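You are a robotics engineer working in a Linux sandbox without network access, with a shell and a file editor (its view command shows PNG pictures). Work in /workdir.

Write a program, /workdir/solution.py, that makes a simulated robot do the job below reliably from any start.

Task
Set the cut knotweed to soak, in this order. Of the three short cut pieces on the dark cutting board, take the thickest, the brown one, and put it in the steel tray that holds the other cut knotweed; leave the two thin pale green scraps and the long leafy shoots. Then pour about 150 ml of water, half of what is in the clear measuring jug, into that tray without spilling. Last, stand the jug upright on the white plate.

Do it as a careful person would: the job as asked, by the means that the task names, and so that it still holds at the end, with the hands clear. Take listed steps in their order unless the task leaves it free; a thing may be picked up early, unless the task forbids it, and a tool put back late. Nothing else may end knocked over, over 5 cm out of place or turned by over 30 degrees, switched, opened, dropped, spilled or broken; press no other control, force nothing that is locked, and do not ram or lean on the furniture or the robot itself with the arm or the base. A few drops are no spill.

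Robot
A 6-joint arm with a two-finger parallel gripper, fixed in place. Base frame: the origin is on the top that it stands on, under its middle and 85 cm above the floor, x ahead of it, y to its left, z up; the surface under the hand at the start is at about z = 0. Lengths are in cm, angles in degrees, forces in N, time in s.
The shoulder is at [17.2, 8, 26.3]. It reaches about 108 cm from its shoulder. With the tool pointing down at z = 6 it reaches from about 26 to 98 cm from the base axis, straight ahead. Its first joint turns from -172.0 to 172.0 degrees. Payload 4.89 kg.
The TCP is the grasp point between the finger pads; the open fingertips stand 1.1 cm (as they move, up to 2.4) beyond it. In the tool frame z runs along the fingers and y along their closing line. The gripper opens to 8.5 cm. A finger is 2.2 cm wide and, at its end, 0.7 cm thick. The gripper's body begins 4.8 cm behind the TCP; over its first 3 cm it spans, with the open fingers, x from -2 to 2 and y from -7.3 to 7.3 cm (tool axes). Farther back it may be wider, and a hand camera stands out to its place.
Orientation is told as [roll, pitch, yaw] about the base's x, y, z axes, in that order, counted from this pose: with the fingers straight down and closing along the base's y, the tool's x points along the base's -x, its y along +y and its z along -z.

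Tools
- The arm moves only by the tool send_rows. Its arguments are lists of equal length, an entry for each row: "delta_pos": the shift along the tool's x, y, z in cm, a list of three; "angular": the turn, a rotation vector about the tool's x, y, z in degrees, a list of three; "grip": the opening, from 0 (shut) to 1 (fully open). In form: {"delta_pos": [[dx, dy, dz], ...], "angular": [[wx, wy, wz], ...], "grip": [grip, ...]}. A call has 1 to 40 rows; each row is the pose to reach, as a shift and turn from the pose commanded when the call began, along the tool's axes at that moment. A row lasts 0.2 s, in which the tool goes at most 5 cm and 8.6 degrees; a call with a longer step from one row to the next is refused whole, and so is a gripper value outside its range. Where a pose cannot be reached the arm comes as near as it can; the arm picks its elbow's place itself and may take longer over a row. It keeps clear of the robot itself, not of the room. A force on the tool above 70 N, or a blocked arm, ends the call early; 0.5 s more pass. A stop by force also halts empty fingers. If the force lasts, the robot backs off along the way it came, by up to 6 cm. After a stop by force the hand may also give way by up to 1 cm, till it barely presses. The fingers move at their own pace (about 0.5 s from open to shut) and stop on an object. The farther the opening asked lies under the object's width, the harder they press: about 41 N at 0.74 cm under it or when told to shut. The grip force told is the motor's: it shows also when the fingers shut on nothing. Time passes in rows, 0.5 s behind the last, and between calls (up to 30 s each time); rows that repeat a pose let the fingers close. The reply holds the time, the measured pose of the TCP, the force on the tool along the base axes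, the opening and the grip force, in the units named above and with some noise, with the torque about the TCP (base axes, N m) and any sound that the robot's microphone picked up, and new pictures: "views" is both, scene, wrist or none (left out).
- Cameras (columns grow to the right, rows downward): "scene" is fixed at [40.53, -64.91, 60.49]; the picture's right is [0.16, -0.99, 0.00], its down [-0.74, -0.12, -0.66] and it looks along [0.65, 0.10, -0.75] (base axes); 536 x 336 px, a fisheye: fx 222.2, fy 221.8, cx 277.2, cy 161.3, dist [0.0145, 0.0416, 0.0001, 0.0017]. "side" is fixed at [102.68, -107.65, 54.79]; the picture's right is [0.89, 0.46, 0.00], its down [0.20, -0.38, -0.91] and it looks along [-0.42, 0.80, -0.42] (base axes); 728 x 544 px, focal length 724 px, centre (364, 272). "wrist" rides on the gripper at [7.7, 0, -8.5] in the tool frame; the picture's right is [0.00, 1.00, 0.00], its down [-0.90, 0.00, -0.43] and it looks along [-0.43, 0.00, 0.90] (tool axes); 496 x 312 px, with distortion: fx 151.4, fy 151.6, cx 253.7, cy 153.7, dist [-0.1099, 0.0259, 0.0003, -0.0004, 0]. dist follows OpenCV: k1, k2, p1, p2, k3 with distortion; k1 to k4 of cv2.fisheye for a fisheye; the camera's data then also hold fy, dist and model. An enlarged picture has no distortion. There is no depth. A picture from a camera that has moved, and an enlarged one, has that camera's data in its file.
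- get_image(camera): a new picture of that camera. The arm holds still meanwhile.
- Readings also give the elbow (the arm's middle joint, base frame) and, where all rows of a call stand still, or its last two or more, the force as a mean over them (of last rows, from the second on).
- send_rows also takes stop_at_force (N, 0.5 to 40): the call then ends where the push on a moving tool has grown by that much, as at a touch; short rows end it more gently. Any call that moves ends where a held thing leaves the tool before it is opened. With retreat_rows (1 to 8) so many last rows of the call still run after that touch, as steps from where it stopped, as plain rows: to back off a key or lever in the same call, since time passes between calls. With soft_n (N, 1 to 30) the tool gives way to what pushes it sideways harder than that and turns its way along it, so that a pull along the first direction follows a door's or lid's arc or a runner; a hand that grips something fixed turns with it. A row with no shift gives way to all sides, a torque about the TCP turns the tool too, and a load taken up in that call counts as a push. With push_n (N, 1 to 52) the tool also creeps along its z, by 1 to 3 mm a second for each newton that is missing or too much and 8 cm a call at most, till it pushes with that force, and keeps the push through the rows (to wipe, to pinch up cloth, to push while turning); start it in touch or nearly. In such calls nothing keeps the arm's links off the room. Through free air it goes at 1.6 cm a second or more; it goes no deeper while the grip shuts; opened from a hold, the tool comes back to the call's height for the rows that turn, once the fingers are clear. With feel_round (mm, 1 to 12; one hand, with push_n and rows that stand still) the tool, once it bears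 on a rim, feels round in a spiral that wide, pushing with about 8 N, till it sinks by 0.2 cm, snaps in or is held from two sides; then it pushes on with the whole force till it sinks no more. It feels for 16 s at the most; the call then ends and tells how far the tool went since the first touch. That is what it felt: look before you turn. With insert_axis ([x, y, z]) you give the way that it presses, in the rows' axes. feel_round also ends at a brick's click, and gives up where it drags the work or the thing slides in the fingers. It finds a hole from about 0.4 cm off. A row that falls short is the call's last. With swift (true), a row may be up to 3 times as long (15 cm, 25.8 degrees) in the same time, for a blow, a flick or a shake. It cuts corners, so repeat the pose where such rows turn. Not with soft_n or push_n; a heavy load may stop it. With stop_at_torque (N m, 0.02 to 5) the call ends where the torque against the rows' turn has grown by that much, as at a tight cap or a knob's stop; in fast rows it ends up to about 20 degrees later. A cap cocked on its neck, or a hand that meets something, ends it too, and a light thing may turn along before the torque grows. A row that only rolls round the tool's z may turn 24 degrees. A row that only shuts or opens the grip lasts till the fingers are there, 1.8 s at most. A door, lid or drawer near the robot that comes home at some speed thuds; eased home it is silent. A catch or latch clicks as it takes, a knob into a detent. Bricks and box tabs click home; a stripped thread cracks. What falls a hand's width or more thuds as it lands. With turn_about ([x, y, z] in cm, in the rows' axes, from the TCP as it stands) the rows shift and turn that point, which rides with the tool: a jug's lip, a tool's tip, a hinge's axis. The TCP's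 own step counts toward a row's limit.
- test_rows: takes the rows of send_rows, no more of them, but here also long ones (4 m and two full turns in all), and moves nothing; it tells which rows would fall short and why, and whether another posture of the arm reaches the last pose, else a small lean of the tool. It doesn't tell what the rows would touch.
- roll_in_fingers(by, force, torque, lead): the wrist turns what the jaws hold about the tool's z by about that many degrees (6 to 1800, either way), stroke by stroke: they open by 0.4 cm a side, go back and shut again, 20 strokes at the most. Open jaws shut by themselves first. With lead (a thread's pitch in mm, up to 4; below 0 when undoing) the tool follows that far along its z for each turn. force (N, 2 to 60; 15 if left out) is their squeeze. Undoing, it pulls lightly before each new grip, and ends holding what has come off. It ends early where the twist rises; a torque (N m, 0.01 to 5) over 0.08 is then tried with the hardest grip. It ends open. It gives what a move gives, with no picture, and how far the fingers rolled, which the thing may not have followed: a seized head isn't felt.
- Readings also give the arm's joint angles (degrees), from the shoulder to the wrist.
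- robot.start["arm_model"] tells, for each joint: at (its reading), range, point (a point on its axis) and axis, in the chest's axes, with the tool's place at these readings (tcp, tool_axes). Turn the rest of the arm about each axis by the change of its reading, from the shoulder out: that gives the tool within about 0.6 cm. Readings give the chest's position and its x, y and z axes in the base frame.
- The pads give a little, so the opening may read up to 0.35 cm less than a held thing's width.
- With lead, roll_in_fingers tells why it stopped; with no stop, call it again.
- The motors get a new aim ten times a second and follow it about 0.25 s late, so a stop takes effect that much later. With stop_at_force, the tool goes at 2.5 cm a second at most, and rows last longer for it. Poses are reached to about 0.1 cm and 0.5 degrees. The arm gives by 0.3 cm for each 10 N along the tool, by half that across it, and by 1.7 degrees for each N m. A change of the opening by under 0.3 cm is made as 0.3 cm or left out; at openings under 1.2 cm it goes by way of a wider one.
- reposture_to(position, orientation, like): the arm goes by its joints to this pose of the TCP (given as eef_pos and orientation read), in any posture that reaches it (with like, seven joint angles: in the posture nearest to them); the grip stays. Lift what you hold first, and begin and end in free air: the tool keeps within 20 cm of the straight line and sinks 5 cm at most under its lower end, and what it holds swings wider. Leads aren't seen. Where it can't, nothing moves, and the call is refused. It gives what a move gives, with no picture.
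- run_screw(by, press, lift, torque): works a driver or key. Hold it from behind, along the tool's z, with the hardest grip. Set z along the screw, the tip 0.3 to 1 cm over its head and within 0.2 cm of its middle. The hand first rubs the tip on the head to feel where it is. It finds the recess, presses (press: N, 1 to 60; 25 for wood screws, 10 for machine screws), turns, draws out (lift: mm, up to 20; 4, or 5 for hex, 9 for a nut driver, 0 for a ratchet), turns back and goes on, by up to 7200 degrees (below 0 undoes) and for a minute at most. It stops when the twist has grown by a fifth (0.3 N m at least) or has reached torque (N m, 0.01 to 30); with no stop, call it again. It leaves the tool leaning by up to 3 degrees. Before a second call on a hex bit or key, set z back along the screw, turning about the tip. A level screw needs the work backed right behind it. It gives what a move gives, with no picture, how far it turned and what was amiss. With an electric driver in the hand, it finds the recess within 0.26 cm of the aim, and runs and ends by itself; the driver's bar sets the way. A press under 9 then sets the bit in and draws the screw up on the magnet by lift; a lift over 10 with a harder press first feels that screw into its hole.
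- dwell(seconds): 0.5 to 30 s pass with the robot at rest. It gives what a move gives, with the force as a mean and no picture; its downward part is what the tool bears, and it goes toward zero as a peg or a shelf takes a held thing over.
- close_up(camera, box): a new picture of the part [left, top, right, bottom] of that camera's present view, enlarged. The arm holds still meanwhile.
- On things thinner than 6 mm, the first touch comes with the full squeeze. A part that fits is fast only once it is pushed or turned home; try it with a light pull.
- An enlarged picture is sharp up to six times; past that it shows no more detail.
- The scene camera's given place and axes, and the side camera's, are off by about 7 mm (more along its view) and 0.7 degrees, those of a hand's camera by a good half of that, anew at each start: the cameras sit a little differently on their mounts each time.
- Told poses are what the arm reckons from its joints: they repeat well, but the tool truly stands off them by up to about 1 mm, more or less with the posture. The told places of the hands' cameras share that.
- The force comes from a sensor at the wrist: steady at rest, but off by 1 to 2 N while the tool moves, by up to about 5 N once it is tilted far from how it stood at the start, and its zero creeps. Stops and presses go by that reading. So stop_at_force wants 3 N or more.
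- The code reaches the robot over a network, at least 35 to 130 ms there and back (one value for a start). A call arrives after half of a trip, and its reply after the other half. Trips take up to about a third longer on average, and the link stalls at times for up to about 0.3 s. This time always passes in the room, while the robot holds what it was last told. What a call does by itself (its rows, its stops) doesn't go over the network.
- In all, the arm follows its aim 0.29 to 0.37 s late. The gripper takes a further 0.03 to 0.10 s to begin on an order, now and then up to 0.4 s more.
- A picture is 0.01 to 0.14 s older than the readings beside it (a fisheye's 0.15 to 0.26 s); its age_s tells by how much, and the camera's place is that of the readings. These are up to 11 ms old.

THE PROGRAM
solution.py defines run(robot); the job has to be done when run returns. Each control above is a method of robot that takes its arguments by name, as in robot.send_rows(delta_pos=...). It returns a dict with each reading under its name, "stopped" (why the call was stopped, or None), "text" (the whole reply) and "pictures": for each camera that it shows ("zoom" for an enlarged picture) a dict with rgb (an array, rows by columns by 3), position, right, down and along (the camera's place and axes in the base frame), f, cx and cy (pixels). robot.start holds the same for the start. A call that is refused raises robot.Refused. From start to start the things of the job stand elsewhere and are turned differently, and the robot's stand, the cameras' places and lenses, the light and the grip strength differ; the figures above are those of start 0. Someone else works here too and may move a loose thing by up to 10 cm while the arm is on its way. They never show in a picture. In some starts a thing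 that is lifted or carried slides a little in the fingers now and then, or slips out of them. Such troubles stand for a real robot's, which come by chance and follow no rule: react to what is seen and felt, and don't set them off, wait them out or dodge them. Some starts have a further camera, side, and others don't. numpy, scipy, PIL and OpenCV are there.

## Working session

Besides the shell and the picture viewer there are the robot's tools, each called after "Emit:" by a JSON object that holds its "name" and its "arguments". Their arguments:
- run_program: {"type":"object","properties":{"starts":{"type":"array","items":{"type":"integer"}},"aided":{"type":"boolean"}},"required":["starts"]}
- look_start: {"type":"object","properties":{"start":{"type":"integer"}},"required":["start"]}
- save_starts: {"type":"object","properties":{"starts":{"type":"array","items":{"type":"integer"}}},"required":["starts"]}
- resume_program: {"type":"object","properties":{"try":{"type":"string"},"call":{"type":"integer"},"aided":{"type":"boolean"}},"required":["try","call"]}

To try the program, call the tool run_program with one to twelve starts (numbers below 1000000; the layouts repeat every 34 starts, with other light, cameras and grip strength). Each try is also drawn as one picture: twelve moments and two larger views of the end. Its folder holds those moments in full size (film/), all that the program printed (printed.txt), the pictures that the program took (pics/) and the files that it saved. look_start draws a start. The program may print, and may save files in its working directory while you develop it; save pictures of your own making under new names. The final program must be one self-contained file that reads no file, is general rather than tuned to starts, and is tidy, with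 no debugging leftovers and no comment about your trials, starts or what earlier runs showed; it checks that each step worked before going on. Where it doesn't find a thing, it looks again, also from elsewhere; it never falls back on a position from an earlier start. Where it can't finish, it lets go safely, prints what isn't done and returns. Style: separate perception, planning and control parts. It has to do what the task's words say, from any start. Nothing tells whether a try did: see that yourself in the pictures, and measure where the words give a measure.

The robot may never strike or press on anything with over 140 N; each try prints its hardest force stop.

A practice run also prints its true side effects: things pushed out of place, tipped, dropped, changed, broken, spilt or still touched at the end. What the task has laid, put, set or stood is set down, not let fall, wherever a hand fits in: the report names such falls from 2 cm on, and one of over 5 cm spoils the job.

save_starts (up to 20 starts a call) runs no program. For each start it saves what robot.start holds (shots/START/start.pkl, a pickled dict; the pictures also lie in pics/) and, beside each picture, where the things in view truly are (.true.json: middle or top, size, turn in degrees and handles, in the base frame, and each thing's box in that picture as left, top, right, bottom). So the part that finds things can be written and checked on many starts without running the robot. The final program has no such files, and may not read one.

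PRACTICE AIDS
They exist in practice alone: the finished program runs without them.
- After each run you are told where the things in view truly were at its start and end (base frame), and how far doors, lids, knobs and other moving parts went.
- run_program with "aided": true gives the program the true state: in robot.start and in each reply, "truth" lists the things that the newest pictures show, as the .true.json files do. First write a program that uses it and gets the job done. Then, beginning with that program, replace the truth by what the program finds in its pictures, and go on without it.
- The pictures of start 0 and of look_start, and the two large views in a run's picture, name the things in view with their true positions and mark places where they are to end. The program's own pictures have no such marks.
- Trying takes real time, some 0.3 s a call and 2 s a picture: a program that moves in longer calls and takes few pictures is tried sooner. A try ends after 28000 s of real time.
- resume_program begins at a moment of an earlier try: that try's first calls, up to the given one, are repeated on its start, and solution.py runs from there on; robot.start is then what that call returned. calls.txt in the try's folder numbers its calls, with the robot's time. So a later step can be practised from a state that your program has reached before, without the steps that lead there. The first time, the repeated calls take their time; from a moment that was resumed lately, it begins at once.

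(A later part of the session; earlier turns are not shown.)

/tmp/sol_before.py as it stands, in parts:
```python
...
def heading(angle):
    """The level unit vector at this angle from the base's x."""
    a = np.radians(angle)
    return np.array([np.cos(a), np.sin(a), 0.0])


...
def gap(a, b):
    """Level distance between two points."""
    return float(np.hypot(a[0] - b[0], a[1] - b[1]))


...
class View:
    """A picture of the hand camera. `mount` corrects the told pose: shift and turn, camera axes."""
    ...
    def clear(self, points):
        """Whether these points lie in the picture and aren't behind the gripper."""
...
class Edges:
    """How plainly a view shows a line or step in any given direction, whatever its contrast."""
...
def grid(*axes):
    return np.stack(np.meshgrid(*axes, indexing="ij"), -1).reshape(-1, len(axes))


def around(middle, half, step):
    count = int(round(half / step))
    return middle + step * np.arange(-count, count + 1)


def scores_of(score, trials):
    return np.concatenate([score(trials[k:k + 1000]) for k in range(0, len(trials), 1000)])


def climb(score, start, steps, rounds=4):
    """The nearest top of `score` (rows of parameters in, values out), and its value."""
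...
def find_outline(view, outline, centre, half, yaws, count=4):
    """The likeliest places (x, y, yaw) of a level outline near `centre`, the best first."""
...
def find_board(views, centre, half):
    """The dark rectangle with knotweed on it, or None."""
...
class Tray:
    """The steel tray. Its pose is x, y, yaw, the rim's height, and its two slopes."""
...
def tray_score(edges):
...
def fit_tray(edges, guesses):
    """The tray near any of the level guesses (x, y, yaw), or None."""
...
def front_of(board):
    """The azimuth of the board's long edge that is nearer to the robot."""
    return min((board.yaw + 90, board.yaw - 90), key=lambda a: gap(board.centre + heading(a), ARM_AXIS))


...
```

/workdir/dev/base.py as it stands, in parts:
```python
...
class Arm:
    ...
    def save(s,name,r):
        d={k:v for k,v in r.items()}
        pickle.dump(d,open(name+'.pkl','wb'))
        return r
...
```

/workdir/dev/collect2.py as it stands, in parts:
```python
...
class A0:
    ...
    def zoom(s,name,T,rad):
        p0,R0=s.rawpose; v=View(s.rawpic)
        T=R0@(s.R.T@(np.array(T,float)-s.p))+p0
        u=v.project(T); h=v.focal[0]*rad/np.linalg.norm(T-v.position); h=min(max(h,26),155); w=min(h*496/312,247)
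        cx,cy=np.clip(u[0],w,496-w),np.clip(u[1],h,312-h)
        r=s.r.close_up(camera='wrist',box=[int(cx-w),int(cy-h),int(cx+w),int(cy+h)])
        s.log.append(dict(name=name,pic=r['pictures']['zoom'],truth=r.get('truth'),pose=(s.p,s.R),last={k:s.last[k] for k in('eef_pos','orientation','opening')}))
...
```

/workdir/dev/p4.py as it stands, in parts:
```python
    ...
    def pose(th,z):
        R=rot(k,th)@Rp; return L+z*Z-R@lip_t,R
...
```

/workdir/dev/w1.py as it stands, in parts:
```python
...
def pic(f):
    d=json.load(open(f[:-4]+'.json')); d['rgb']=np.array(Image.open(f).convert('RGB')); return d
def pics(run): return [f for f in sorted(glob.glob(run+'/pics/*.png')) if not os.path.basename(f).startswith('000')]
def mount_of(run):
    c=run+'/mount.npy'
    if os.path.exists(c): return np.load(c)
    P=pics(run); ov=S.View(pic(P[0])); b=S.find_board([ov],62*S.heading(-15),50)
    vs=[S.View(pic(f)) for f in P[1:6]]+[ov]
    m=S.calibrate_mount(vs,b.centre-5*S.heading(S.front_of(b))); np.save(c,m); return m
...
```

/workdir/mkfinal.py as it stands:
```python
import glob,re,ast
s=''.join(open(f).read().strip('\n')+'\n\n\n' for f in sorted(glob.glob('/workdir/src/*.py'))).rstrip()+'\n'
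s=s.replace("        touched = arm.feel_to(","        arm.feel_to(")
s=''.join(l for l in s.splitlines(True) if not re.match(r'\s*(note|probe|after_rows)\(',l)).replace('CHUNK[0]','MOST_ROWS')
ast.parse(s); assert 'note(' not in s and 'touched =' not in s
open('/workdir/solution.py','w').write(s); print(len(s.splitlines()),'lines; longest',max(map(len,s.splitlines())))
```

Emit:
{"name": "run_program", "arguments": {"starts": [57,66,108,110], "aided": true}}

```text
start 57: the program ran to its end; ended at 760 s after 240 calls; force stops 0; side effects: none; picture: runs/029_start57/film.png
truly, at the start (base frame, cm): knotweed piece middle [69.3, -35.3, 2.6], turned 102.0 degrees; steel tray middle [82.6, -6.6, 2.6], turned -52.0 degrees; measuring jug middle [74.4, -75.5, 7.3], turned 41.0 degrees; side plate middle [53.8, -54.8, 1.0], turned -133.0 degrees; leafy tip of the stout knotweed shoot middle [58.7, -4.5, 2.8], turned 134.0 degrees; leafy tip of the slender knotweed shoot middle [62.7, -8.2, 3.4], turned 159.0 degrees; sixth length of the stout knotweed shoot middle [62.0, -8.9, 2.6], turned 136.0 degrees; fifth length of the stout knotweed shoot middle [65.6, -12.2, 2.7], turned 140.0 degrees; fifth length of the split knotweed shoot middle [65.1, -2.9, 2.4], turned 113.0 degrees; fourth length of the split knotweed shoot middle [66.9, -5.9, 2.5], turned 123.0 degrees; fifth length of the slender knotweed shoot middle [67.5, -11.3, 2.5], turned 135.0 degrees; leafy tip of the split knotweed shoot middle [63.8, 1.6, 2.9], turned 112.0 degrees; fourth length of the stout knotweed shoot middle [69.0, -15.3, 2.8], turned 133.0 degrees; fourth length of the slender knotweed shoot middle [69.6, -13.4, 2.5], turned 135.0 degrees; third length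 of the split knotweed shoot middle [70.5, -10.5, 2.6], turned 131.0 degrees; thin knotweed offcut middle [65.3, -23.9, 2.3], turned 126.0 degrees
truly, at the end (base frame, cm): knotweed piece middle [80.3, -2.6, 1.9], turned -51.0 degrees; steel tray middle [82.9, -6.4, 2.6], turned -51.0 degrees; measuring jug middle [54.7, -53.8, 7.9], turned 36.0 degrees; side plate middle [53.8, -54.8, 1.0], turned -133.0 degrees; knotweed piece middle [86.7, -9.2, 3.1], turned -79.0 degrees; knotweed piece middle [81.9, -10.8, 2.5], turned -48.0 degrees; knotweed piece middle [86.7, -9.1, 1.8], turned -40.0 degrees; knotweed piece middle [86.6, -11.1, 2.0], turned -46.0 degrees; knotweed piece middle [83.2, -14.1, 2.5], turned -40.0 degrees; knotweed piece middle [89.1, -8.9, 1.6], turned -48.0 degrees; second length of the split knotweed shoot middle [76.2, -16.1, 2.7], turned 139.0 degrees; third length of the split knotweed shoot middle [70.5, -10.5, 2.6], turned 131.0 degrees; third length of the slender knotweed shoot middle [72.7, -16.8, 2.6], turned 130.0 degrees; fourth length of the slender knotweed shoot middle [69.6, -13.4, 2.5], turned 135.0 degrees; butt end of the split knotweed shoot middle [83.6, -22.5, 2.8], turned 140.0 degrees; fourth length of the split knotweed shoot middle [66.9, -5.9, 2.5], turned 123.0 degrees
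truly, parts that move: induction plate heat dial turns from 210 (shut) to 0 (open) degrees: 210 at the start, 210 to 210 on the way, 210 at the end
moves 0
Done. About 152 ml are left in the jug.

start 66: the program ran to its end; ended at 753 s after 239 calls; force stops 0; side effects: spilled 11 ml or g; something was spilt; picture: runs/029_start66/film.png
truly, at the start (base frame, cm): knotweed piece middle [55.9, -17.3, 2.6], turned -34.0 degrees; steel tray middle [79.0, -3.0, 2.6], turned -52.0 degrees; measuring jug middle [69.5, -70.6, 7.3], turned 35.0 degrees; side plate middle [47.0, -46.2, 1.0], turned 129.0 degrees; thin knotweed offcut middle [61.8, -20.4, 2.3], turned 126.0 degrees; knotweed stub middle [65.9, -22.1, 2.3], turned 143.0 degrees; cutting board middle [64.4, -14.2, 1.0], turned -51.0 degrees; fifth length of the stout knotweed shoot middle [62.1, -8.7, 2.7], turned 140.0 degrees; fourth length of the stout knotweed shoot middle [65.5, -11.8, 2.8], turned 133.0 degrees; third length of the stout knotweed shoot middle [68.8, -15.6, 2.8], turned 130.0 degrees; sixth length of the stout knotweed shoot middle [58.5, -5.4, 2.6], turned 136.0 degrees; leafy tip of the slender knotweed shoot middle [59.1, -4.7, 3.4], turned 159.0 degrees
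truly, at the end (base frame, cm): knotweed piece middle [78.9, 2.0, 1.6], turned -58.0 degrees; steel tray middle [79.3, -2.8, 2.6], turned -51.0 degrees; measuring jug middle [48.4, -45.5, 7.9], turned 30.0 degrees; side plate middle [47.0, -46.2, 1.0], turned 129.0 degrees; knotweed piece middle [78.2, -7.4, 2.5], turned -47.0 degrees; knotweed piece middle [83.4, -5.6, 1.7], turned -41.0 degrees; knotweed piece middle [83.2, -7.1, 1.9], turned -41.0 degrees; knotweed piece middle [79.6, -10.6, 2.5], turned -40.0 degrees; knotweed piece middle [83.4, -0.9, 1.4], turned -43.0 degrees; knotweed piece middle [85.3, -5.2, 1.5], turned -43.0 degrees; second length of the split knotweed shoot middle [72.6, -12.6, 2.7], turned 139.0 degrees; third length of the split knotweed shoot middle [67.0, -7.0, 2.6], turned 131.0 degrees; third length of the slender knotweed shoot middle [69.1, -13.3, 2.6], turned 130.0 degrees; fourth length of the slender knotweed shoot middle [66.0, -9.9, 2.5], turned 135.0 degrees; fourth length of the split knotweed shoot middle [63.3, -2.4, 2.5], turned 123.0 degrees; butt end of the split knotweed shoot middle [80.0, -19.0, 2.8], turned 140.0 degrees
truly, parts that move: induction plate heat dial turns from 210 (shut) to 0 (open) degrees: 210 at the start, 210 to 210 on the way, 210 at the end
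moves 1
Done. About 147 ml are left in the jug.

start 108: the program ran to its end; ended at 769 s after 239 calls; force stops 0; side effects: spilled 9 ml or g; something was spilt; picture: runs/029_start108/film.png
truly, at the start (base frame, cm): knotweed piece middle [71.4, -26.8, 2.6], turned -166.0 degrees; steel tray middle [75.5, 0.5, 2.6], turned -52.0 degrees; measuring jug middle [57.3, -59.5, 7.3], turned 42.0 degrees; side plate middle [36.9, -38.3, 1.0], turned 79.0 degrees; leafy tip of the slender knotweed shoot middle [55.6, -1.1, 3.4], turned 159.0 degrees; thin knotweed offcut middle [58.2, -16.8, 2.3], turned 126.0 degrees; sixth length of the stout knotweed shoot middle [55.0, -1.8, 2.6], turned 136.0 degrees; fifth length of the stout knotweed shoot middle [58.5, -5.1, 2.7], turned 140.0 degrees; fourth length of the stout knotweed shoot middle [61.9, -8.3, 2.8], turned 133.0 degrees; sixth length of the slender knotweed shoot middle [58.7, -2.9, 2.6], turned 152.0 degrees; leafy tip of the stout knotweed shoot middle [51.6, 2.6, 2.8], turned 134.0 degrees; fifth length of the slender knotweed shoot middle [60.4, -4.2, 2.5], turned 135.0 degrees; fourth length of the slender knotweed shoot middle [62.5, -6.3, 2.5], turned 135.0 degrees; knotweed stub middle [62.4, -18.6, 2.3], turned 143.0 degrees; cutting board middle [60.9, -10.6, 1.0], turned -51.0 degrees; third length of the stout knotweed shoot middle [65.3, -12.1, 2.8], turned 130.0 degrees
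truly, at the end (base frame, cm): knotweed piece middle [73.4, 4.3, 1.9], turned 129.0 degrees; steel tray middle [75.8, 0.7, 2.6], turned -51.0 degrees; measuring jug middle [38.5, -38.3, 7.9], turned 12.0 degrees; side plate middle [36.9, -38.3, 1.0], turned 79.0 degrees; knotweed piece middle [79.8, -2.0, 3.1], turned -77.0 degrees; knotweed piece middle [74.8, -3.8, 2.5], turned -48.0 degrees; knotweed piece middle [79.7, -2.0, 1.8], turned -41.0 degrees; knotweed piece middle [79.4, -4.1, 2.0], turned -45.0 degrees; knotweed piece middle [76.1, -7.0, 2.5], turned -40.0 degrees; knotweed piece middle [81.8, -1.3, 1.6], turned -50.0 degrees; second length of the split knotweed shoot middle [69.1, -9.1, 2.7], turned 139.0 degrees; third length of the split knotweed shoot middle [63.4, -3.4, 2.6], turned 131.0 degrees; third length of the slender knotweed shoot middle [65.6, -9.8, 2.6], turned 130.0 degrees; fourth length of the slender knotweed shoot middle [62.5, -6.3, 2.5], turned 135.0 degrees; butt end of the split knotweed shoot middle [76.5, -15.4, 2.8], turned 140.0 degrees; fourth length of the split knotweed shoot middle [59.8, 1.1, 2.5], turned 123.0 degrees
truly, parts that move: induction plate heat dial turns from 210 (shut) to 0 (open) degrees: 210 at the start, 210 to 210 on the way, 210 at the end
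moves 0
Done. About 160 ml are left in the jug.

start 110: the program ran to its end; ended at 820 s after 257 calls; force stops 0; side effects: none; picture: runs/029_start110/film.png
truly, at the start (base frame, cm): knotweed piece middle [58.8, -23.8, 2.6], turned 101.0 degrees; steel tray middle [75.5, 0.5, 2.6], turned -52.0 degrees; measuring jug middle [70.5, -62.5, 7.3], turned 128.0 degrees; side plate middle [44.4, -46.2, 1.0], turned 127.0 degrees
truly, at the end (base frame, cm): knotweed piece middle [73.5, 4.0, 2.0], turned -51.0 degrees; steel tray middle [75.8, 0.7, 2.6], turned -51.0 degrees; measuring jug middle [45.7, -45.7, 7.9], turned 26.0 degrees; side plate middle [44.4, -46.2, 1.0], turned 127.0 degrees; knotweed piece middle [79.8, -2.1, 3.1], turned -80.0 degrees; knotweed piece middle [74.8, -3.7, 2.5], turned -48.0 degrees; knotweed piece middle [79.8, -1.9, 1.8], turned -40.0 degrees; knotweed piece middle [79.5, -4.0, 2.0], turned -45.0 degrees; knotweed piece middle [76.1, -7.0, 2.5], turned -40.0 degrees; knotweed piece middle [82.9, -0.7, 1.4], turned -44.0 degrees; second length of the split knotweed shoot middle [69.1, -9.1, 2.7], turned 139.0 degrees; third length of the split knotweed shoot middle [63.4, -3.4, 2.6], turned 131.0 degrees; third length of the slender knotweed shoot middle [65.6, -9.8, 2.6], turned 130.0 degrees; fourth length of the slender knotweed shoot middle [62.5, -6.3, 2.5], turned 135.0 degrees; fourth length of the split knotweed shoot middle [59.8, 1.1, 2.5], turned 123.0 degrees; butt end of the split knotweed shoot middle [76.5, -15.4, 2.8], turned 140.0 degrees
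truly, parts that move: induction plate heat dial turns from 210 (shut) to 0 (open) degrees: 210 at the start, 210 to 210 on the way, 210 at the end
moves 0
Done. About 157 ml are left in the jug.
```

```bash
cd /workdir; for s in 57 66 108 110; do echo == $s; grep -E "HOP|piece down|STOP|tray stayed" runs/029_start$s/notes.txt | cut -c1-130; done; grep -h "tray stayed" runs/027*/notes.txt runs/01[6-9]*/notes.txt runs/02[01]*/notes.txt | awk '{print $2,$5,$6}' | tr '\n' ';'
```

```text
== 57
[25 49] tray stayed 0.40 0.22
[27 54] piece down True [ 0.03 -0.03  0.05] 1.33 (-0.10 0.20 0.60)
[53 107] tray stayed 0.40 0.43
[77 184] HOP spot (4.00 0.30 1.00)
[77 184] HOP seen 62.40 [-4.5   0.09  2.    0.    8.  ]
[80 189] HOP end [-4.6   0.29  1.9   1.    8.  ]
== 66
[25 45] tray stayed 0.00 0.23
[27 50] piece down True [-0.04  0.04 -0.01] 1.32 (0.20 0.30 1.10)
[53 103] tray stayed 0.57 0.43
[77 182] HOP spot (4.00 0.30 1.00)
[77 182] HOP seen 58.90 [-4.22  0.12  2.    0.    8.  ]
[77 182] HOP seen 180.10 [-4.25  0.4   2.   -1.    8.  ]
[79 186] HOP move 249.50 [-3.9  3.3  1.6 -7.  22. ]
[79 186] HOP end [-4.03  2.64  1.6  -6.   22.  ]
== 108
[25 45] tray stayed 0.00 0.23
[27 50] piece down True [-0.03 -0.07  0.2 ] 1.35 (0.30 0.00 0.70)
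[53 102] tray stayed 0.00 0.44
[77 185] HOP spot (4.00 0.30 1.00)
[77 185] HOP seen 58.60 [-4.22  0.12  2.   -1.    8.  ]
[79 190] HOP end [-4.31  0.33  1.9   1.    8.  ]
== 110
[25 51] tray stayed 0.00 0.26
[27 56] piece down True [ 0.03 -0.05 -0.01] 1.33 (-0.60 0.50 -0.50)
[71 150] tray stayed 0.57 0.44
[95 232] HOP spot (4.00 0.30 1.00)
[95 232] HOP seen 65.30 [-3.92  0.02  2.    0.    8.  ]
[97 236] HOP end [-4.02  0.22  2.    1.    8.  ]
46] 0.00 0.34;142] 0.40 0.46;44] 0.00 0.38;100] 0.40 0.44;45] 0.57 0.28;102] 0.00 0.35;45] 0.00 0.27;142] 0.57 0.45;46] 0.00 0.38;291] 0.10 0.25;46] 0.14 0.38;137] 0.22 0.26;49] 0.10 0.36;45] 0.10 0.37;162] 0.36 0.18;45] 0.10 0.40;156] 0.32 0.47;46] 0.00 0.41;135] 0.28 0.44;46] 0.00 0.41;138] 0.22 0.43;44] 0.00 0.37;141] 0.30 0.42;49] 0.00 0.40;144] 0.40 0.47;49] 0.00 0.38;149] 0.32 0.44;47] 0.00 0.38;156] 6.81 0.34;231] 0.40 0.45;43] 6.79 0.30;83] 1.13 0.26;251] 0.80 0.37;69] 0.00 0.39;195] 0.00 0.44;321] 0.00 0.44;44] 0.00 0.41;135] 0.57 0.46;44] 0.00 0.36;169] 0.40 0.44;
```

```bash
cd /workdir && sed -n 52,62p runs/029_start66/calls.txt; ls runs/029_start66/pics | head -8; cat runs/029_start66/pics/000_scene.json; cat runs/029_start66/pics/000_side.json; cat runs/029_start108/pics/000_scene.json;cat runs/029_start108/pics/000_side.json; grep -n "def tip_jug" -A12 src/e_job.py; sed -n 1,60p runs/029_start66/notes.txt | grep -v "^\[[0-3]" | cut -c1-170
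```

```text
52 102.7 s send_rows
53 102.7 s get_image
54 111.1 s send_rows
55 120.1 s send_rows
56 125.0 s send_rows
57 130.5 s dwell
58 130.6 s get_image
59 136.3 s send_rows
60 143.6 s send_rows
61 143.6 s get_image
62 149.8 s send_rows
000_scene.json
000_scene.png
000_side.json
000_side.png
000_wrist.json
000_wrist.png
002_wrist.json
002_wrist.png
{"position": [40.53, -49.55, 60.67], "right": [0.6431, -0.7658, 0.0], "down": [-0.407, -0.3418, -0.8471], "along": [0.6487, 0.5447, -0.5315], "f": 222.2, "cx": 277.2, "cy": 161.3, "fy": 221.8, "dist": [0.0145, 0.0416, 0.0001, 0.0017], "model": "fisheye", "age_s": 0.241}{"position": [64.0, -110.16, 55.84], "right": [0.9948, 0.1016, 0.0], "down": [0.05, -0.4894, -0.8706], "along": [-0.0885, 0.8661, -0.4919], "f": 590.0, "cx": 364.0, "cy": 272.0, "age_s": 0.087}{"position": [22.67, 49.53, 61.14], "right": [-0.5792, -0.8152, 0.0], "down": [0.0439, -0.0312, -0.9986], "along": [0.814, -0.5784, 0.0538], "f": 222.2, "cx": 277.2, "cy": 161.3, "fy": 221.8, "dist": [0.0145, 0.0416, 0.0001, 0.0017], "model": "fisheye", "age_s": 0.199}{"position": [7.6, -92.97, 52.66], "right": [0.8512, -0.5249, 0.0], "down": [-0.2267, -0.3677, -0.9019], "along": [0.4734, 0.7677, -0.432], "f": 642.2, "cx": 364.0, "cy": 272.0, "age_s": 0.055}339:    def tip_jug(self, yaw):
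340-        """Tips the jug about its lip, slowly once the water runs, till it holds what is to stay."""
341-        first, last = tilt_to_keep(self.jug.water) - 5.0, tilt_to_keep(self.to_keep)
342-        note('pour',self.jug.water,self.to_keep,first,last)
343-        there = np.r_[np.linspace(0, first, 24)[1:], np.arange(first, last, 0.35), last]
344-        back = np.r_[last - 1, np.linspace(last - 3, 0, 22), 0]
345-        self.arm.go([pour_pose(self.hold, self.tray, yaw, tilt) for tilt in there])
346-        self.arm.rest(5.0)
347-        probe(self,'tipped')
348-        self.arm.go([pour_pose(self.hold, self.tray, yaw, tilt) for tilt in back])
349-
350-    def pour_water(self):
351-        """Takes the jug to the tray and pours, once the tray is seen to be where it was found."""
[42 74] jug [ 68.25 -71.52  34.     4.37   0.  ] 0.43 0.33 304.94
[47 84] jug stayed [0.  0.1 0. ] 0.22
[50 92] jug gripped 0.96 31.70 (1.80 -0.40 1.80) [0.07 0.06 0.05]
[53 103] TRAYVIEW [ 79.13  -3.03 -52.5    4.08  -8.5   -0.5 ]
[53 103] tray stayed 0.57 0.43
[54 111] pour 304.94 153.70 55.32 68.26
[58 130]    tipped [ 0.23 -0.03 -0.11] tilt 68 vs 68.30 yaw 1.60 open 0.96
[61 144] PLATEVIEW [ 46.95 -46.29   0.  ]
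[61 144] plate [ 46.65 -46.19   0.  ] 1.07
[64 157] jug down True [-0.02 -0.01  0.08] 0.96 (1.80 -0.80 0.40)
[76 180] plate [ 46.95 -46.29   0.  ] 0.95
[76 180] jug [ 47.14 -46.42  30.25   2.37   0.65] 0.41 0.00 147.11
[77 182] HOP spot (4.00 0.30 1.00)
[77 182] HOP seen 58.90 [-4.22  0.12  2.    0.    8.  ]
[77 182] HOP seen 180.10 [-4.25  0.4   2.   -1.    8.  ]
[79 186] HOP move 249.50 [-3.9  3.3  1.6 -7.  22. ]
[79 186] HOP end [-4.03  2.64  1.6  -6.   22.  ]
```

```bash
cd /workdir && cat > solution.py <<'EOF'
import numpy as np
def run(robot):
    c=robot.get_image(camera='side')['pictures']['side']
    d=np.array([79,-3,4.5])-c['position']; z=d@c['along']
    u,v=c['cx']+c['f']*(d@c['right'])/z,c['cy']+c['f']*(d@c['down'])/z
    for k in range(4):
        robot.close_up(camera='side',box=[int(u-70),int(v-52),int(u+70),int(v+52)])
        robot.dwell(seconds=0.6 if k<2 else 3.0)
    robot.get_image(camera='wrist')
EOF
```

```text
(no output)
```

Emit:
{"name": "resume_program", "arguments": {"try": "029_start66", "call": 55}}

```text
start 66: the program ran to its end; ended at 130 s after 10 calls; force stops 0; side effects: jug tipped; jug is still touched; picture: runs/030_start66/film.png
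truly, at the start (base frame, cm): knotweed piece middle [55.9, -17.3, 2.6], turned -34.0 degrees; steel tray middle [79.0, -3.0, 2.6], turned -52.0 degrees; measuring jug middle [69.5, -70.6, 7.3], turned 35.0 degrees; side plate middle [47.0, -46.2, 1.0], turned 129.0 degrees; thin knotweed offcut middle [61.8, -20.4, 2.3], turned 126.0 degrees; knotweed stub middle [65.9, -22.1, 2.3], turned 143.0 degrees; cutting board middle [64.4, -14.2, 1.0], turned -51.0 degrees; fifth length of the stout knotweed shoot middle [62.1, -8.7, 2.7], turned 140.0 degrees; fourth length of the stout knotweed shoot middle [65.5, -11.8, 2.8], turned 133.0 degrees; third length of the stout knotweed shoot middle [68.8, -15.6, 2.8], turned 130.0 degrees; sixth length of the stout knotweed shoot middle [58.5, -5.4, 2.6], turned 136.0 degrees; leafy tip of the slender knotweed shoot middle [59.1, -4.7, 3.4], turned 159.0 degrees
truly, at the end (base frame, cm): knotweed piece middle [76.6, 0.4, 2.0], turned -52.0 degrees; steel tray middle [79.1, -3.0, 2.6], turned -52.0 degrees; measuring jug middle [74.4, 7.6, 15.7], turned 117.0 degrees; side plate middle [47.0, -46.2, 1.0], turned 129.0 degrees; leafy tip of the split knotweed shoot middle [60.2, 5.1, 2.9], turned 112.0 degrees; fifth length of the split knotweed shoot middle [61.6, 0.6, 2.4], turned 113.0 degrees; fourth length of the split knotweed shoot middle [63.3, -2.4, 2.5], turned 123.0 degrees; knotweed piece middle [81.9, -6.8, 3.4], turned -78.0 degrees; knotweed piece middle [77.6, -7.7, 2.6], turned -47.0 degrees; third length of the split knotweed shoot middle [67.0, -7.0, 2.6], turned 131.0 degrees; knotweed piece middle [82.4, -6.2, 1.9], turned -38.0 degrees; sixth length of the slender knotweed shoot middle [62.3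, -6.5, 2.6], turned 152.0 degrees; leafy tip of the slender knotweed shoot middle [59.1, -4.7, 3.4], turned 159.0 degrees; fifth length of the slender knotweed shoot middle [63.9, -7.7, 2.5], turned 135.0 degrees; knotweed piece middle [82.1, -8.4, 2.2], turned -47.0 degrees; knotweed piece middle [86.3, -4.6, 1.4], turned -35.0 degrees
truly, parts that move: induction plate heat dial turns from 210 (shut) to 0 (open) degrees: 210 at the start, 210 to 210 on the way, 210 at the end
```

Emit:
{"name": "resume_program", "arguments": {"try": "029_start66", "call": 56}}

```text
start 66: the program ran to its end; ended at 135 s after 10 calls; force stops 0; side effects: jug tipped; jug is still touched; picture: runs/031_start66/film.png
truly, at the start (base frame, cm): knotweed piece middle [55.9, -17.3, 2.6], turned -34.0 degrees; steel tray middle [79.0, -3.0, 2.6], turned -52.0 degrees; measuring jug middle [69.5, -70.6, 7.3], turned 35.0 degrees; side plate middle [47.0, -46.2, 1.0], turned 129.0 degrees; thin knotweed offcut middle [61.8, -20.4, 2.3], turned 126.0 degrees; knotweed stub middle [65.9, -22.1, 2.3], turned 143.0 degrees; cutting board middle [64.4, -14.2, 1.0], turned -51.0 degrees; fifth length of the stout knotweed shoot middle [62.1, -8.7, 2.7], turned 140.0 degrees; fourth length of the stout knotweed shoot middle [65.5, -11.8, 2.8], turned 133.0 degrees; third length of the stout knotweed shoot middle [68.8, -15.6, 2.8], turned 130.0 degrees; sixth length of the stout knotweed shoot middle [58.5, -5.4, 2.6], turned 136.0 degrees; leafy tip of the slender knotweed shoot middle [59.1, -4.7, 3.4], turned 159.0 degrees
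truly, at the end (base frame, cm): knotweed piece middle [76.6, 0.4, 2.0], turned -52.0 degrees; steel tray middle [79.1, -3.0, 2.6], turned -52.0 degrees; measuring jug middle [74.6, 7.0, 15.2], turned 116.0 degrees; side plate middle [47.0, -46.2, 1.0], turned 129.0 degrees; fifth length of the split knotweed shoot middle [61.6, 0.6, 2.4], turned 113.0 degrees; knotweed piece middle [81.9, -6.8, 3.4], turned -78.0 degrees; leafy tip of the split knotweed shoot middle [60.2, 5.1, 2.9], turned 112.0 degrees; fourth length of the split knotweed shoot middle [63.3, -2.4, 2.5], turned 123.0 degrees; knotweed piece middle [77.7, -7.7, 2.6], turned -47.0 degrees; third length of the split knotweed shoot middle [67.0, -7.0, 2.6], turned 131.0 degrees; knotweed piece middle [82.4, -6.2, 1.9], turned -38.0 degrees; knotweed piece middle [82.1, -8.4, 2.2], turned -47.0 degrees; sixth length of the slender knotweed shoot middle [62.3, -6.5, 2.6], turned 152.0 degrees; fifth length of the slender knotweed shoot middle [63.9, -7.7, 2.5], turned 135.0 degrees; leafy tip of the slender knotweed shoot middle [59.1, -4.7, 3.4], turned 159.0 degrees; knotweed piece middle [78.9, -11.0, 2.6], turned -39.0 degrees
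```

```bash
cd /workdir; ls runs | tail -3; python3 -c "
from PIL import Image; import glob
im=Image.new('RGB',(1800,900))
for r,d in enumerate(sorted(glob.glob('runs/03[01]_start66'))):
    P=sorted(glob.glob(d+'/pics/*zoom.png')); print(P)
    for k,f in enumerate([P[0],P[1],P[3]]): im.paste(Image.open(f).convert('RGB').resize((600,450)),(600*k,450*r))
im.save('/tmp/w.png')"
```

```text
029_start66
030_start66
031_start66
['runs/030_start66/pics/076_zoom.png', 'runs/030_start66/pics/078_zoom.png', 'runs/030_start66/pics/080_zoom.png', 'runs/030_start66/pics/082_zoom.png']
['runs/031_start66/pics/078_zoom.png', 'runs/031_start66/pics/080_zoom.png', 'runs/031_start66/pics/083_zoom.png', 'runs/031_start66/pics/085_zoom.png']
```

View /tmp/w.png

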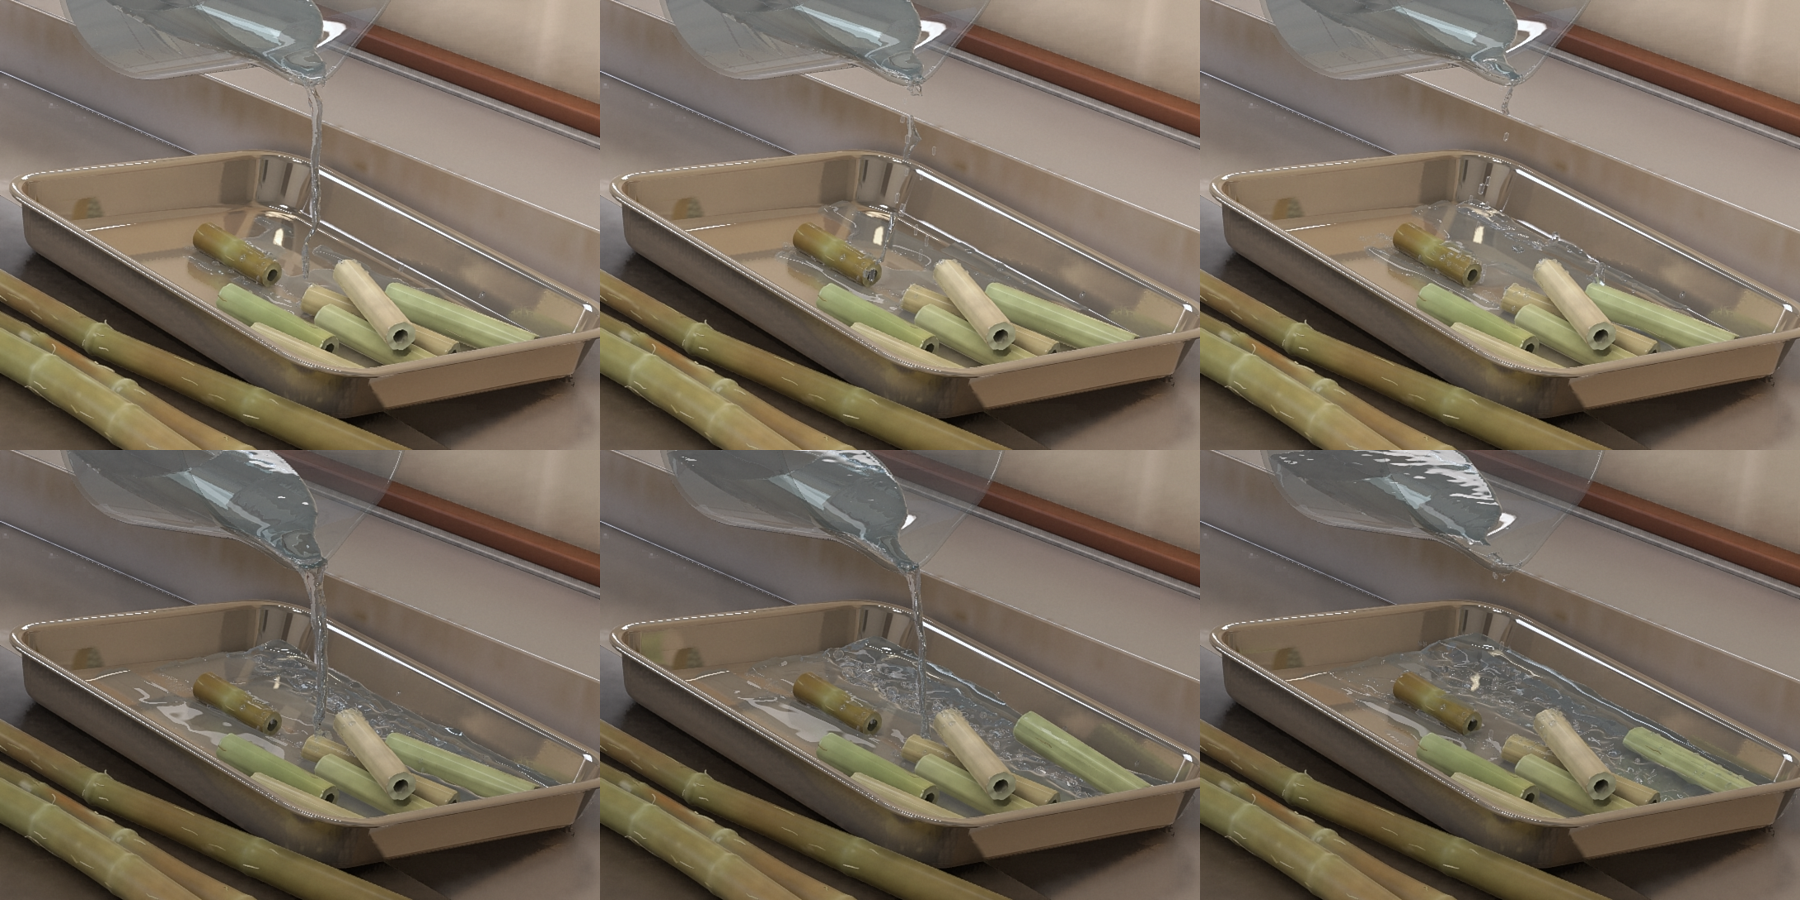

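```bash
cd /workdir && sed -n 76,82p runs/029_start66/calls.txt; sed -n 76,82p runs/029_start108/calls.txt; printf 'def run(robot):\n    robot.dwell(seconds=10.0)\n' > solution.py
```

```text
76 180.1 s close_up
77 181.9 s send_rows
78 185.7 s send_rows
79 185.7 s get_image
80 189.3 s dwell
81 192.8 s dwell
82 196.3 s dwell
76 182.9 s close_up
77 184.8 s send_rows
78 189.5 s send_rows
79 189.6 s get_image
80 193.3 s dwell
81 196.9 s dwell
82 200.5 s dwell
```

Emit:
{"name": "resume_program", "arguments": {"try": "029_start66", "call": 77}}

```text
start 66: the program ran to its end; ended at 192 s after 1 calls; force stops 0; side effects: none; picture: runs/032_start66/film.png
truly, at the start (base frame, cm): knotweed piece middle [55.9, -17.3, 2.6], turned -34.0 degrees; steel tray middle [79.0, -3.0, 2.6], turned -52.0 degrees; measuring jug middle [69.5, -70.6, 7.3], turned 35.0 degrees; side plate middle [47.0, -46.2, 1.0], turned 129.0 degrees; thin knotweed offcut middle [61.8, -20.4, 2.3], turned 126.0 degrees; knotweed stub middle [65.9, -22.1, 2.3], turned 143.0 degrees; cutting board middle [64.4, -14.2, 1.0], turned -51.0 degrees; fifth length of the stout knotweed shoot middle [62.1, -8.7, 2.7], turned 140.0 degrees; fourth length of the stout knotweed shoot middle [65.5, -11.8, 2.8], turned 133.0 degrees; third length of the stout knotweed shoot middle [68.8, -15.6, 2.8], turned 130.0 degrees; sixth length of the stout knotweed shoot middle [58.5, -5.4, 2.6], turned 136.0 degrees; leafy tip of the slender knotweed shoot middle [59.1, -4.7, 3.4], turned 159.0 degrees
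truly, at the end (base frame, cm): knotweed piece middle [76.8, 0.6, 2.0], turned -53.0 degrees; steel tray middle [79.1, -3.0, 2.6], turned -52.0 degrees; measuring jug middle [48.4, -45.5, 7.9], turned 30.0 degrees; side plate middle [47.0, -46.2, 1.0], turned 129.0 degrees; thin knotweed offcut middle [61.8, -20.4, 2.3], turned 126.0 degrees; knotweed stub middle [65.9, -22.1, 2.3], turned 143.0 degrees
```

Emit:
{"name": "resume_program", "arguments": {"try": "029_start108", "call": 77}}

```text
start 108: the program ran to its end; ended at 195 s after 1 calls; force stops 0; side effects: none; picture: runs/033_start108/film.png
truly, at the start (base frame, cm): knotweed piece middle [71.4, -26.8, 2.6], turned -166.0 degrees; steel tray middle [75.5, 0.5, 2.6], turned -52.0 degrees; measuring jug middle [57.3, -59.5, 7.3], turned 42.0 degrees; side plate middle [36.9, -38.3, 1.0], turned 79.0 degrees; leafy tip of the slender knotweed shoot middle [55.6, -1.1, 3.4], turned 159.0 degrees; thin knotweed offcut middle [58.2, -16.8, 2.3], turned 126.0 degrees; sixth length of the stout knotweed shoot middle [55.0, -1.8, 2.6], turned 136.0 degrees; fifth length of the stout knotweed shoot middle [58.5, -5.1, 2.7], turned 140.0 degrees; fourth length of the stout knotweed shoot middle [61.9, -8.3, 2.8], turned 133.0 degrees; sixth length of the slender knotweed shoot middle [58.7, -2.9, 2.6], turned 152.0 degrees; leafy tip of the stout knotweed shoot middle [51.6, 2.6, 2.8], turned 134.0 degrees; fifth length of the slender knotweed shoot middle [60.4, -4.2, 2.5], turned 135.0 degrees; fourth length of the slender knotweed shoot middle [62.5, -6.3, 2.5], turned 135.0 degrees; knotweed stub middle [62.4, -18.6, 2.3], turned 143.0 degrees; cutting board middle [60.9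, -10.6, 1.0], turned -51.0 degrees; third length of the stout knotweed shoot middle [65.3, -12.1, 2.8], turned 130.0 degrees
truly, at the end (base frame, cm): knotweed piece middle [73.1, 3.9, 2.0], turned 127.0 degrees; steel tray middle [75.5, 0.5, 2.6], turned -52.0 degrees; measuring jug middle [38.5, -38.3, 7.9], turned 12.0 degrees; side plate middle [36.9, -38.3, 1.0], turned 79.0 degrees; thin knotweed offcut middle [58.2, -16.8, 2.3], turned 126.0 degrees; knotweed stub middle [62.4, -18.6, 2.3], turned 143.0 degrees; cutting board middle [60.9, -10.6, 1.0], turned -51.0 degrees; fourth length of the stout knotweed shoot middle [61.9, -8.3, 2.8], turned 133.0 degrees; fifth length of the stout knotweed shoot middle [58.5, -5.1, 2.7], turned 140.0 degrees; third length of the stout knotweed shoot middle [65.3, -12.1, 2.8], turned 130.0 degrees; sixth length of the stout knotweed shoot middle [55.0, -1.9, 2.6], turned 136.0 degrees; second length of the stout knotweed shoot middle [68.5, -16.3, 2.8], turned 127.0 degrees; leafy tip of the slender knotweed shoot middle [55.6, -1.1, 3.4], turned 159.0 degrees
```

```bash
cd /workdir && python3 mkfinal.py && cat > dev/w4.py <<'EOF'
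import sys; sys.path.insert(0,'/workdir/dev')
from w1 import *
def tray_of(run):
    m=mount_of(run); P=pics(run); ov=S.View(pic(P[0]),m); vs=[S.View(pic(f),m) for f in P[1:6]]
    b=S.find_board([vs[0],ov],62*S.heading(-15),50); behind=b.centre-18*S.heading(S.front_of(b))
    v=[vs[4],vs[2]]; g=S.find_outline(v[0],S.Tray.rim+4*S.UP,behind,28,np.arange(-90,90,3.0),3)
    return S.fit_tray([S.Edges(x) for x in v],g),b
def one(run):
    m=mount_of(run); t,b=tray_of(run); out=[]
    for f in pics(run):
        d=pic(f)
        if 'wrist' in f and d['along'][2]>-0.6 and np.array(d['along'])@S.heading(S.front_of(b))<0.2 and S.gap(np.array(d['position']),t.centre)<45 and d['position'][2]>22:
            v=S.View(d,m,0.96); tr=t.pose+S.grid(S.around(0,10.4,0.4),S.around(0,10.4,0.4),*[[0.0]]*4)
            val=S.scores_of(S.tray_score([S.Edges(v)]),tr); k=np.argmax(val); near=np.hypot(*(tr-t.pose)[:,:2].T)<1.0
            if v.clear(t.outline).mean()>0.6: out.append((os.path.basename(f)[:3],(tr[k]-t.pose)[:2],round(val[k],2),round(val[near].max(),2)))
    return run,t.pose,out
if __name__=='__main__':
    with Pool(2) as p:
        for r,t,o in p.map(one,sorted(glob.glob('/workdir/runs/02[23]_start*'))): print(r[-8:],t[2:],*[' '.join(str(x) for x in e) for e in o],sep=' | ')
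EOF
OMP_NUM_THREADS=1 python3 dev/w4.py; cat runs/023_start79/calls.txt | sed -n 60,85p | tr '\n' ';'
```

```text
1671 lines; longest 108
_start57 | [-52.5    4.08  -7.5   -2.  ] | 068 [-0.4  0. ] 0.43 0.43
_start58 | [-52.5   4.   -8.   -1.5] | 091 [0.  0.4] 0.42 0.42
_start59 | [-52.25   4.22  -4.5    1.  ] | 093 [0.4 0.4] 0.33 0.33
_start60 | [-52.5   4.   -7.    0. ] | 092 [-0.4  0. ] 0.44 0.44
_start61 | [-52.25   4.    -8.    -1.  ] | 093 [-0.4  0. ] 0.44 0.44
_start62 | [-52.5    4.08  -8.    -0.5 ] | 092 [-0.4  0. ] 0.46 0.46
_start63 | [-52.25   4.    -7.5   -0.5 ] | 091 [0. 0.] 0.44 0.44
_start64 | [-52.25   4.08  -8.    -0.5 ] | 091 [-0.4  0. ] 0.44 0.44
_start65 | [-52.25   3.92  -7.5   -0.5 ] | 091 [0. 0.] 0.44 0.44
_start66 | [-52.5    4.08  -8.5    0.  ] | 069 [-0.4 -0.4] 0.44 0.44
_start67 | [-52.25   4.    -7.5   -0.5 ] | 094 [0. 0.] 0.45 0.45 | 131 [-0.4  0. ] 0.48 0.48
_start68 | [-52.25   3.92  -8.    -0.5 ] | 093 [0. 0.] 0.45 0.45
start105 | [-52.25   4.3   -5.     1.  ] | 093 [0.4 0.4] 0.36 0.36 | 104 [1.6 2.8] 0.24 0.21
start107 | [-52.5    3.85  -7.5    0.  ] | 091 [ 0.  -0.4] 0.45 0.45
start108 | [-52.25   3.77  -8.     0.  ] | 068 [ 0.  -0.4] 0.46 0.46
start110 | [-52.5   4.  -10.   -1. ] | 093 [-1.2 -0.8] 0.41 0.35
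_start69 | [-52.5    4.15  -8.    -0.5 ] | 092 [-0.4 -0.4] 0.42 0.42
_start70 | [-52.5    3.92  -7.5   -0.5 ] | 093 [0. 0.] 0.46 0.46
_start72 | [-52.5    3.93  -8.    -1.  ] | 093 [0. 0.] 0.42 0.42
_start75 | [-52.5    3.92  -7.5    0.  ] | 091 [-0.4  0. ] 0.47 0.47
_start77 | [-52.25   3.93  -8.    -1.  ] | 095 [0. 0.] 0.43 0.43
_start78 | [-52.5   4.   -8.   -0.5] | 092 [0. 0.] 0.45 0.45
_start79 | [-52.5    4.15  -8.    -1.  ] | 092 [-0.4  0. ] 0.42 0.42 | 130 [-0.4 -0.4] 0.43 0.43
60 114.5 s send_rows;61 114.6 s close_up;62 118.7 s send_rows;63 120.2 s reposture_to;64 123.2 s send_rows;65 124.6 s send_rows;66 124.7 s get_image;67 126.5 s send_rows;68 130.2 s send_rows;69 132.4 s send_rows;70 136.0 s send_rows;71 140.7 s send_rows;72 140.7 s get_image;73 142.1 s send_rows;74 146.6 s send_rows;75 149.4 s send_rows;76 153.7 s send_rows;77 155.8 s send_rows;78 158.0 s send_rows;79 159.6 s send_rows;80 162.7 s send_rows;81 164.3 s reposture_to;82 169.3 s send_rows;83 170.4 s send_rows;84 170.5 s close_up;85 174.1 s send_rows;
```

```bash
cd /workdir && sed -n 306,324p solution.py; cat > dev/w5.py <<'EOF'
import sys,time; sys.path.insert(0,'/workdir/dev')
from w1 import *
def one(run):
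    m=mount_of(run); P=pics(run); ov=S.View(pic(P[0]),m); vs=[S.View(pic(f),m) for f in P[1:6]]
    b=S.find_board([vs[0],ov],62*S.heading(-15),50); behind=b.centre-18*S.heading(S.front_of(b))
    v=[vs[4],vs[2]]; g=S.find_outline(v[0],S.Tray.rim+4*S.UP,behind,28,np.arange(-90,90,3.0),3)
    E=[S.Edges(x) for x in v]; t0=time.process_time(); t=S.fit_tray(E,g); t0=time.process_time()-t0; sc=S.tray_score(E)
    d=pic([f for f in P if 'wrist' in f][1]); z=0.9*np.array(d['along'])-0.43*np.array(d['down'])
    p=t.pose.copy(); p[3:]=[4,-8,-0.5]
    p2,v2=max((S.climb(sc,p+[*(S.heading(38)[:2]*s),0,0,0,0],[0.3,0.3,1,0.3,2,2],4) for s in(-.5,0,.5)),key=lambda a:a[1])
    return run[-8:],'real tilt %.1f'%np.degrees(np.arcsin(-z@S.heading(38))),t.pose,round(sc(t.pose[None])[0],3),p2[3:],round(v2,3),round(t0,1)
if __name__=='__main__':
    with Pool(2) as p:
        for r in p.map(one,sorted(glob.glob('/workdir/runs/02[23]_start*'))): print(*r)
EOF
OMP_NUM_THREADS=1 python3 dev/w5.py
```

```text
def climb(score, start, steps, rounds=4):
    """The nearest top of `score` (rows of parameters in, values out), and its value."""
    best, steps = np.asarray(start, float), np.asarray(steps, float)
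    free = np.flatnonzero(steps)
    unit = np.eye(len(best))[free]
    moves = np.vstack([0 * unit[0], unit, -unit]
                      + [s * unit[i] + t * unit[j] for i in range(len(free)) for j in range(i)
                         for s in (1, -1) for t in (1, -1)])
    value = -np.inf
    for level in range(rounds):
        for _ in range(25):
            trials = best + moves * steps / 2 ** level
            values = score(trials)
            top = int(np.argmax(values))
            best, value = trials[top], float(values[top])
            if top == 0:
                break
    return best, value

_start57 real tilt 8.0 [ 82.55  -6.48 -52.5    4.08  -7.5   -2.  ] 0.543 [ 4.11 -8.   -0.75] 0.554 0.9
_start58 real tilt 7.1 [ 79.03  -2.8  -52.5    4.    -8.    -1.5 ] 0.554 [ 3.96 -7.5  -1.  ] 0.558 0.9
_start59 real tilt 7.8 [ 82.15  -6.85 -52.25   4.22  -4.5    1.  ] 0.482 [ 3.93 -7.75 -0.5 ] 0.564 0.8
_start60 real tilt 7.3 [ 79.05  -2.98 -52.5    4.    -7.     0.  ] 0.569 [ 4.04 -7.5  -1.  ] 0.578 0.7
_start61 real tilt 8.1 [ 79.    -2.87 -52.25   4.    -8.    -1.  ] 0.557 [ 4.04 -8.   -1.  ] 0.562 0.7
_start62 real tilt 8.1 [ 82.53  -6.6  -52.5    4.08  -8.    -0.5 ] 0.556 [ 4.04 -8.   -0.75] 0.559 0.7
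_start63 real tilt 7.6 [ 82.68  -6.6  -52.25   4.    -7.5   -0.5 ] 0.543 [ 3.96 -7.25 -1.  ] 0.549 0.7
_start64 real tilt 7.7 [ 79.1   -3.04 -52.25   4.08  -8.    -0.5 ] 0.551 [ 4.04 -8.   -1.  ] 0.554 0.9
_start65 real tilt 7.5 [ 79.03  -3.   -52.25   3.92  -7.5   -0.5 ] 0.557 [ 3.96 -7.75 -0.5 ] 0.561 0.8
_start66 real tilt 5.3 [ 79.13  -3.05 -52.5    4.08  -8.5    0.  ] 0.543 [ 4.04 -8.5  -1.25] 0.55 0.9
_start67 real tilt 10.1 [ 82.58  -6.42 -52.25   4.    -7.5   -0.5 ] 0.556 [ 4.04 -7.75 -1.  ] 0.562 0.8
_start68 real tilt 7.8 [ 75.65   0.48 -52.25   3.92  -8.    -0.5 ] 0.547 [ 3.93 -8.   -0.75] 0.551 0.7
start105 real tilt 7.8 [ 78.7   -3.43 -52.25   4.3   -5.     1.  ] 0.481 [ 4.04 -8.   -0.5 ] 0.567 0.8
start107 real tilt 7.9 [ 79.15  -2.9  -52.5    3.85  -7.5    0.  ] 0.561 [ 3.85 -8.   -0.25] 0.566 0.8
start108 real tilt 7.6 [ 75.68   0.53 -52.25   3.77  -8.     0.  ] 0.505 [ 3.78 -7.75  0.25] 0.509 0.7
start110 real tilt 7.9 [ 76.13   1.   -52.5    4.   -10.    -1.  ] 0.493 [ 4.11 -8.   -0.75] 0.565 0.7
_start69 real tilt 7.8 [ 79.03  -2.92 -52.5    4.15  -8.    -0.5 ] 0.564 [ 4.11 -8.   -0.75] 0.566 0.8
_start70 real tilt 7.7 [ 82.65  -6.57 -52.5    3.92  -7.5   -0.5 ] 0.551 [ 3.96 -7.75 -0.5 ] 0.556 0.8
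_start72 real tilt 8.0 [ 82.55  -6.32 -52.5    3.93  -8.    -1.  ] 0.548 [ 3.93 -8.   -0.75] 0.552 0.9
_start75 real tilt 7.4 [ 75.75   0.52 -52.5    3.92  -7.5    0.  ] 0.46 [ 3.93 -7.5  -0.25] 0.461 0.7
_start77 real tilt 7.9 [ 82.5   -6.5  -52.25   3.93  -8.    -1.  ] 0.555 [ 3.93 -8.   -0.75] 0.56 0.9
_start78 real tilt 8.0 [ 79.13  -3.   -52.5    4.    -8.    -0.5 ] 0.561 [ 4.   -8.25 -1.  ] 0.564 0.9
_start79 real tilt 9.3 [ 78.98  -2.93 -52.5    4.15  -8.    -1.  ] 0.547 [ 4.15 -8.   -1.  ] 0.548 0.8
```

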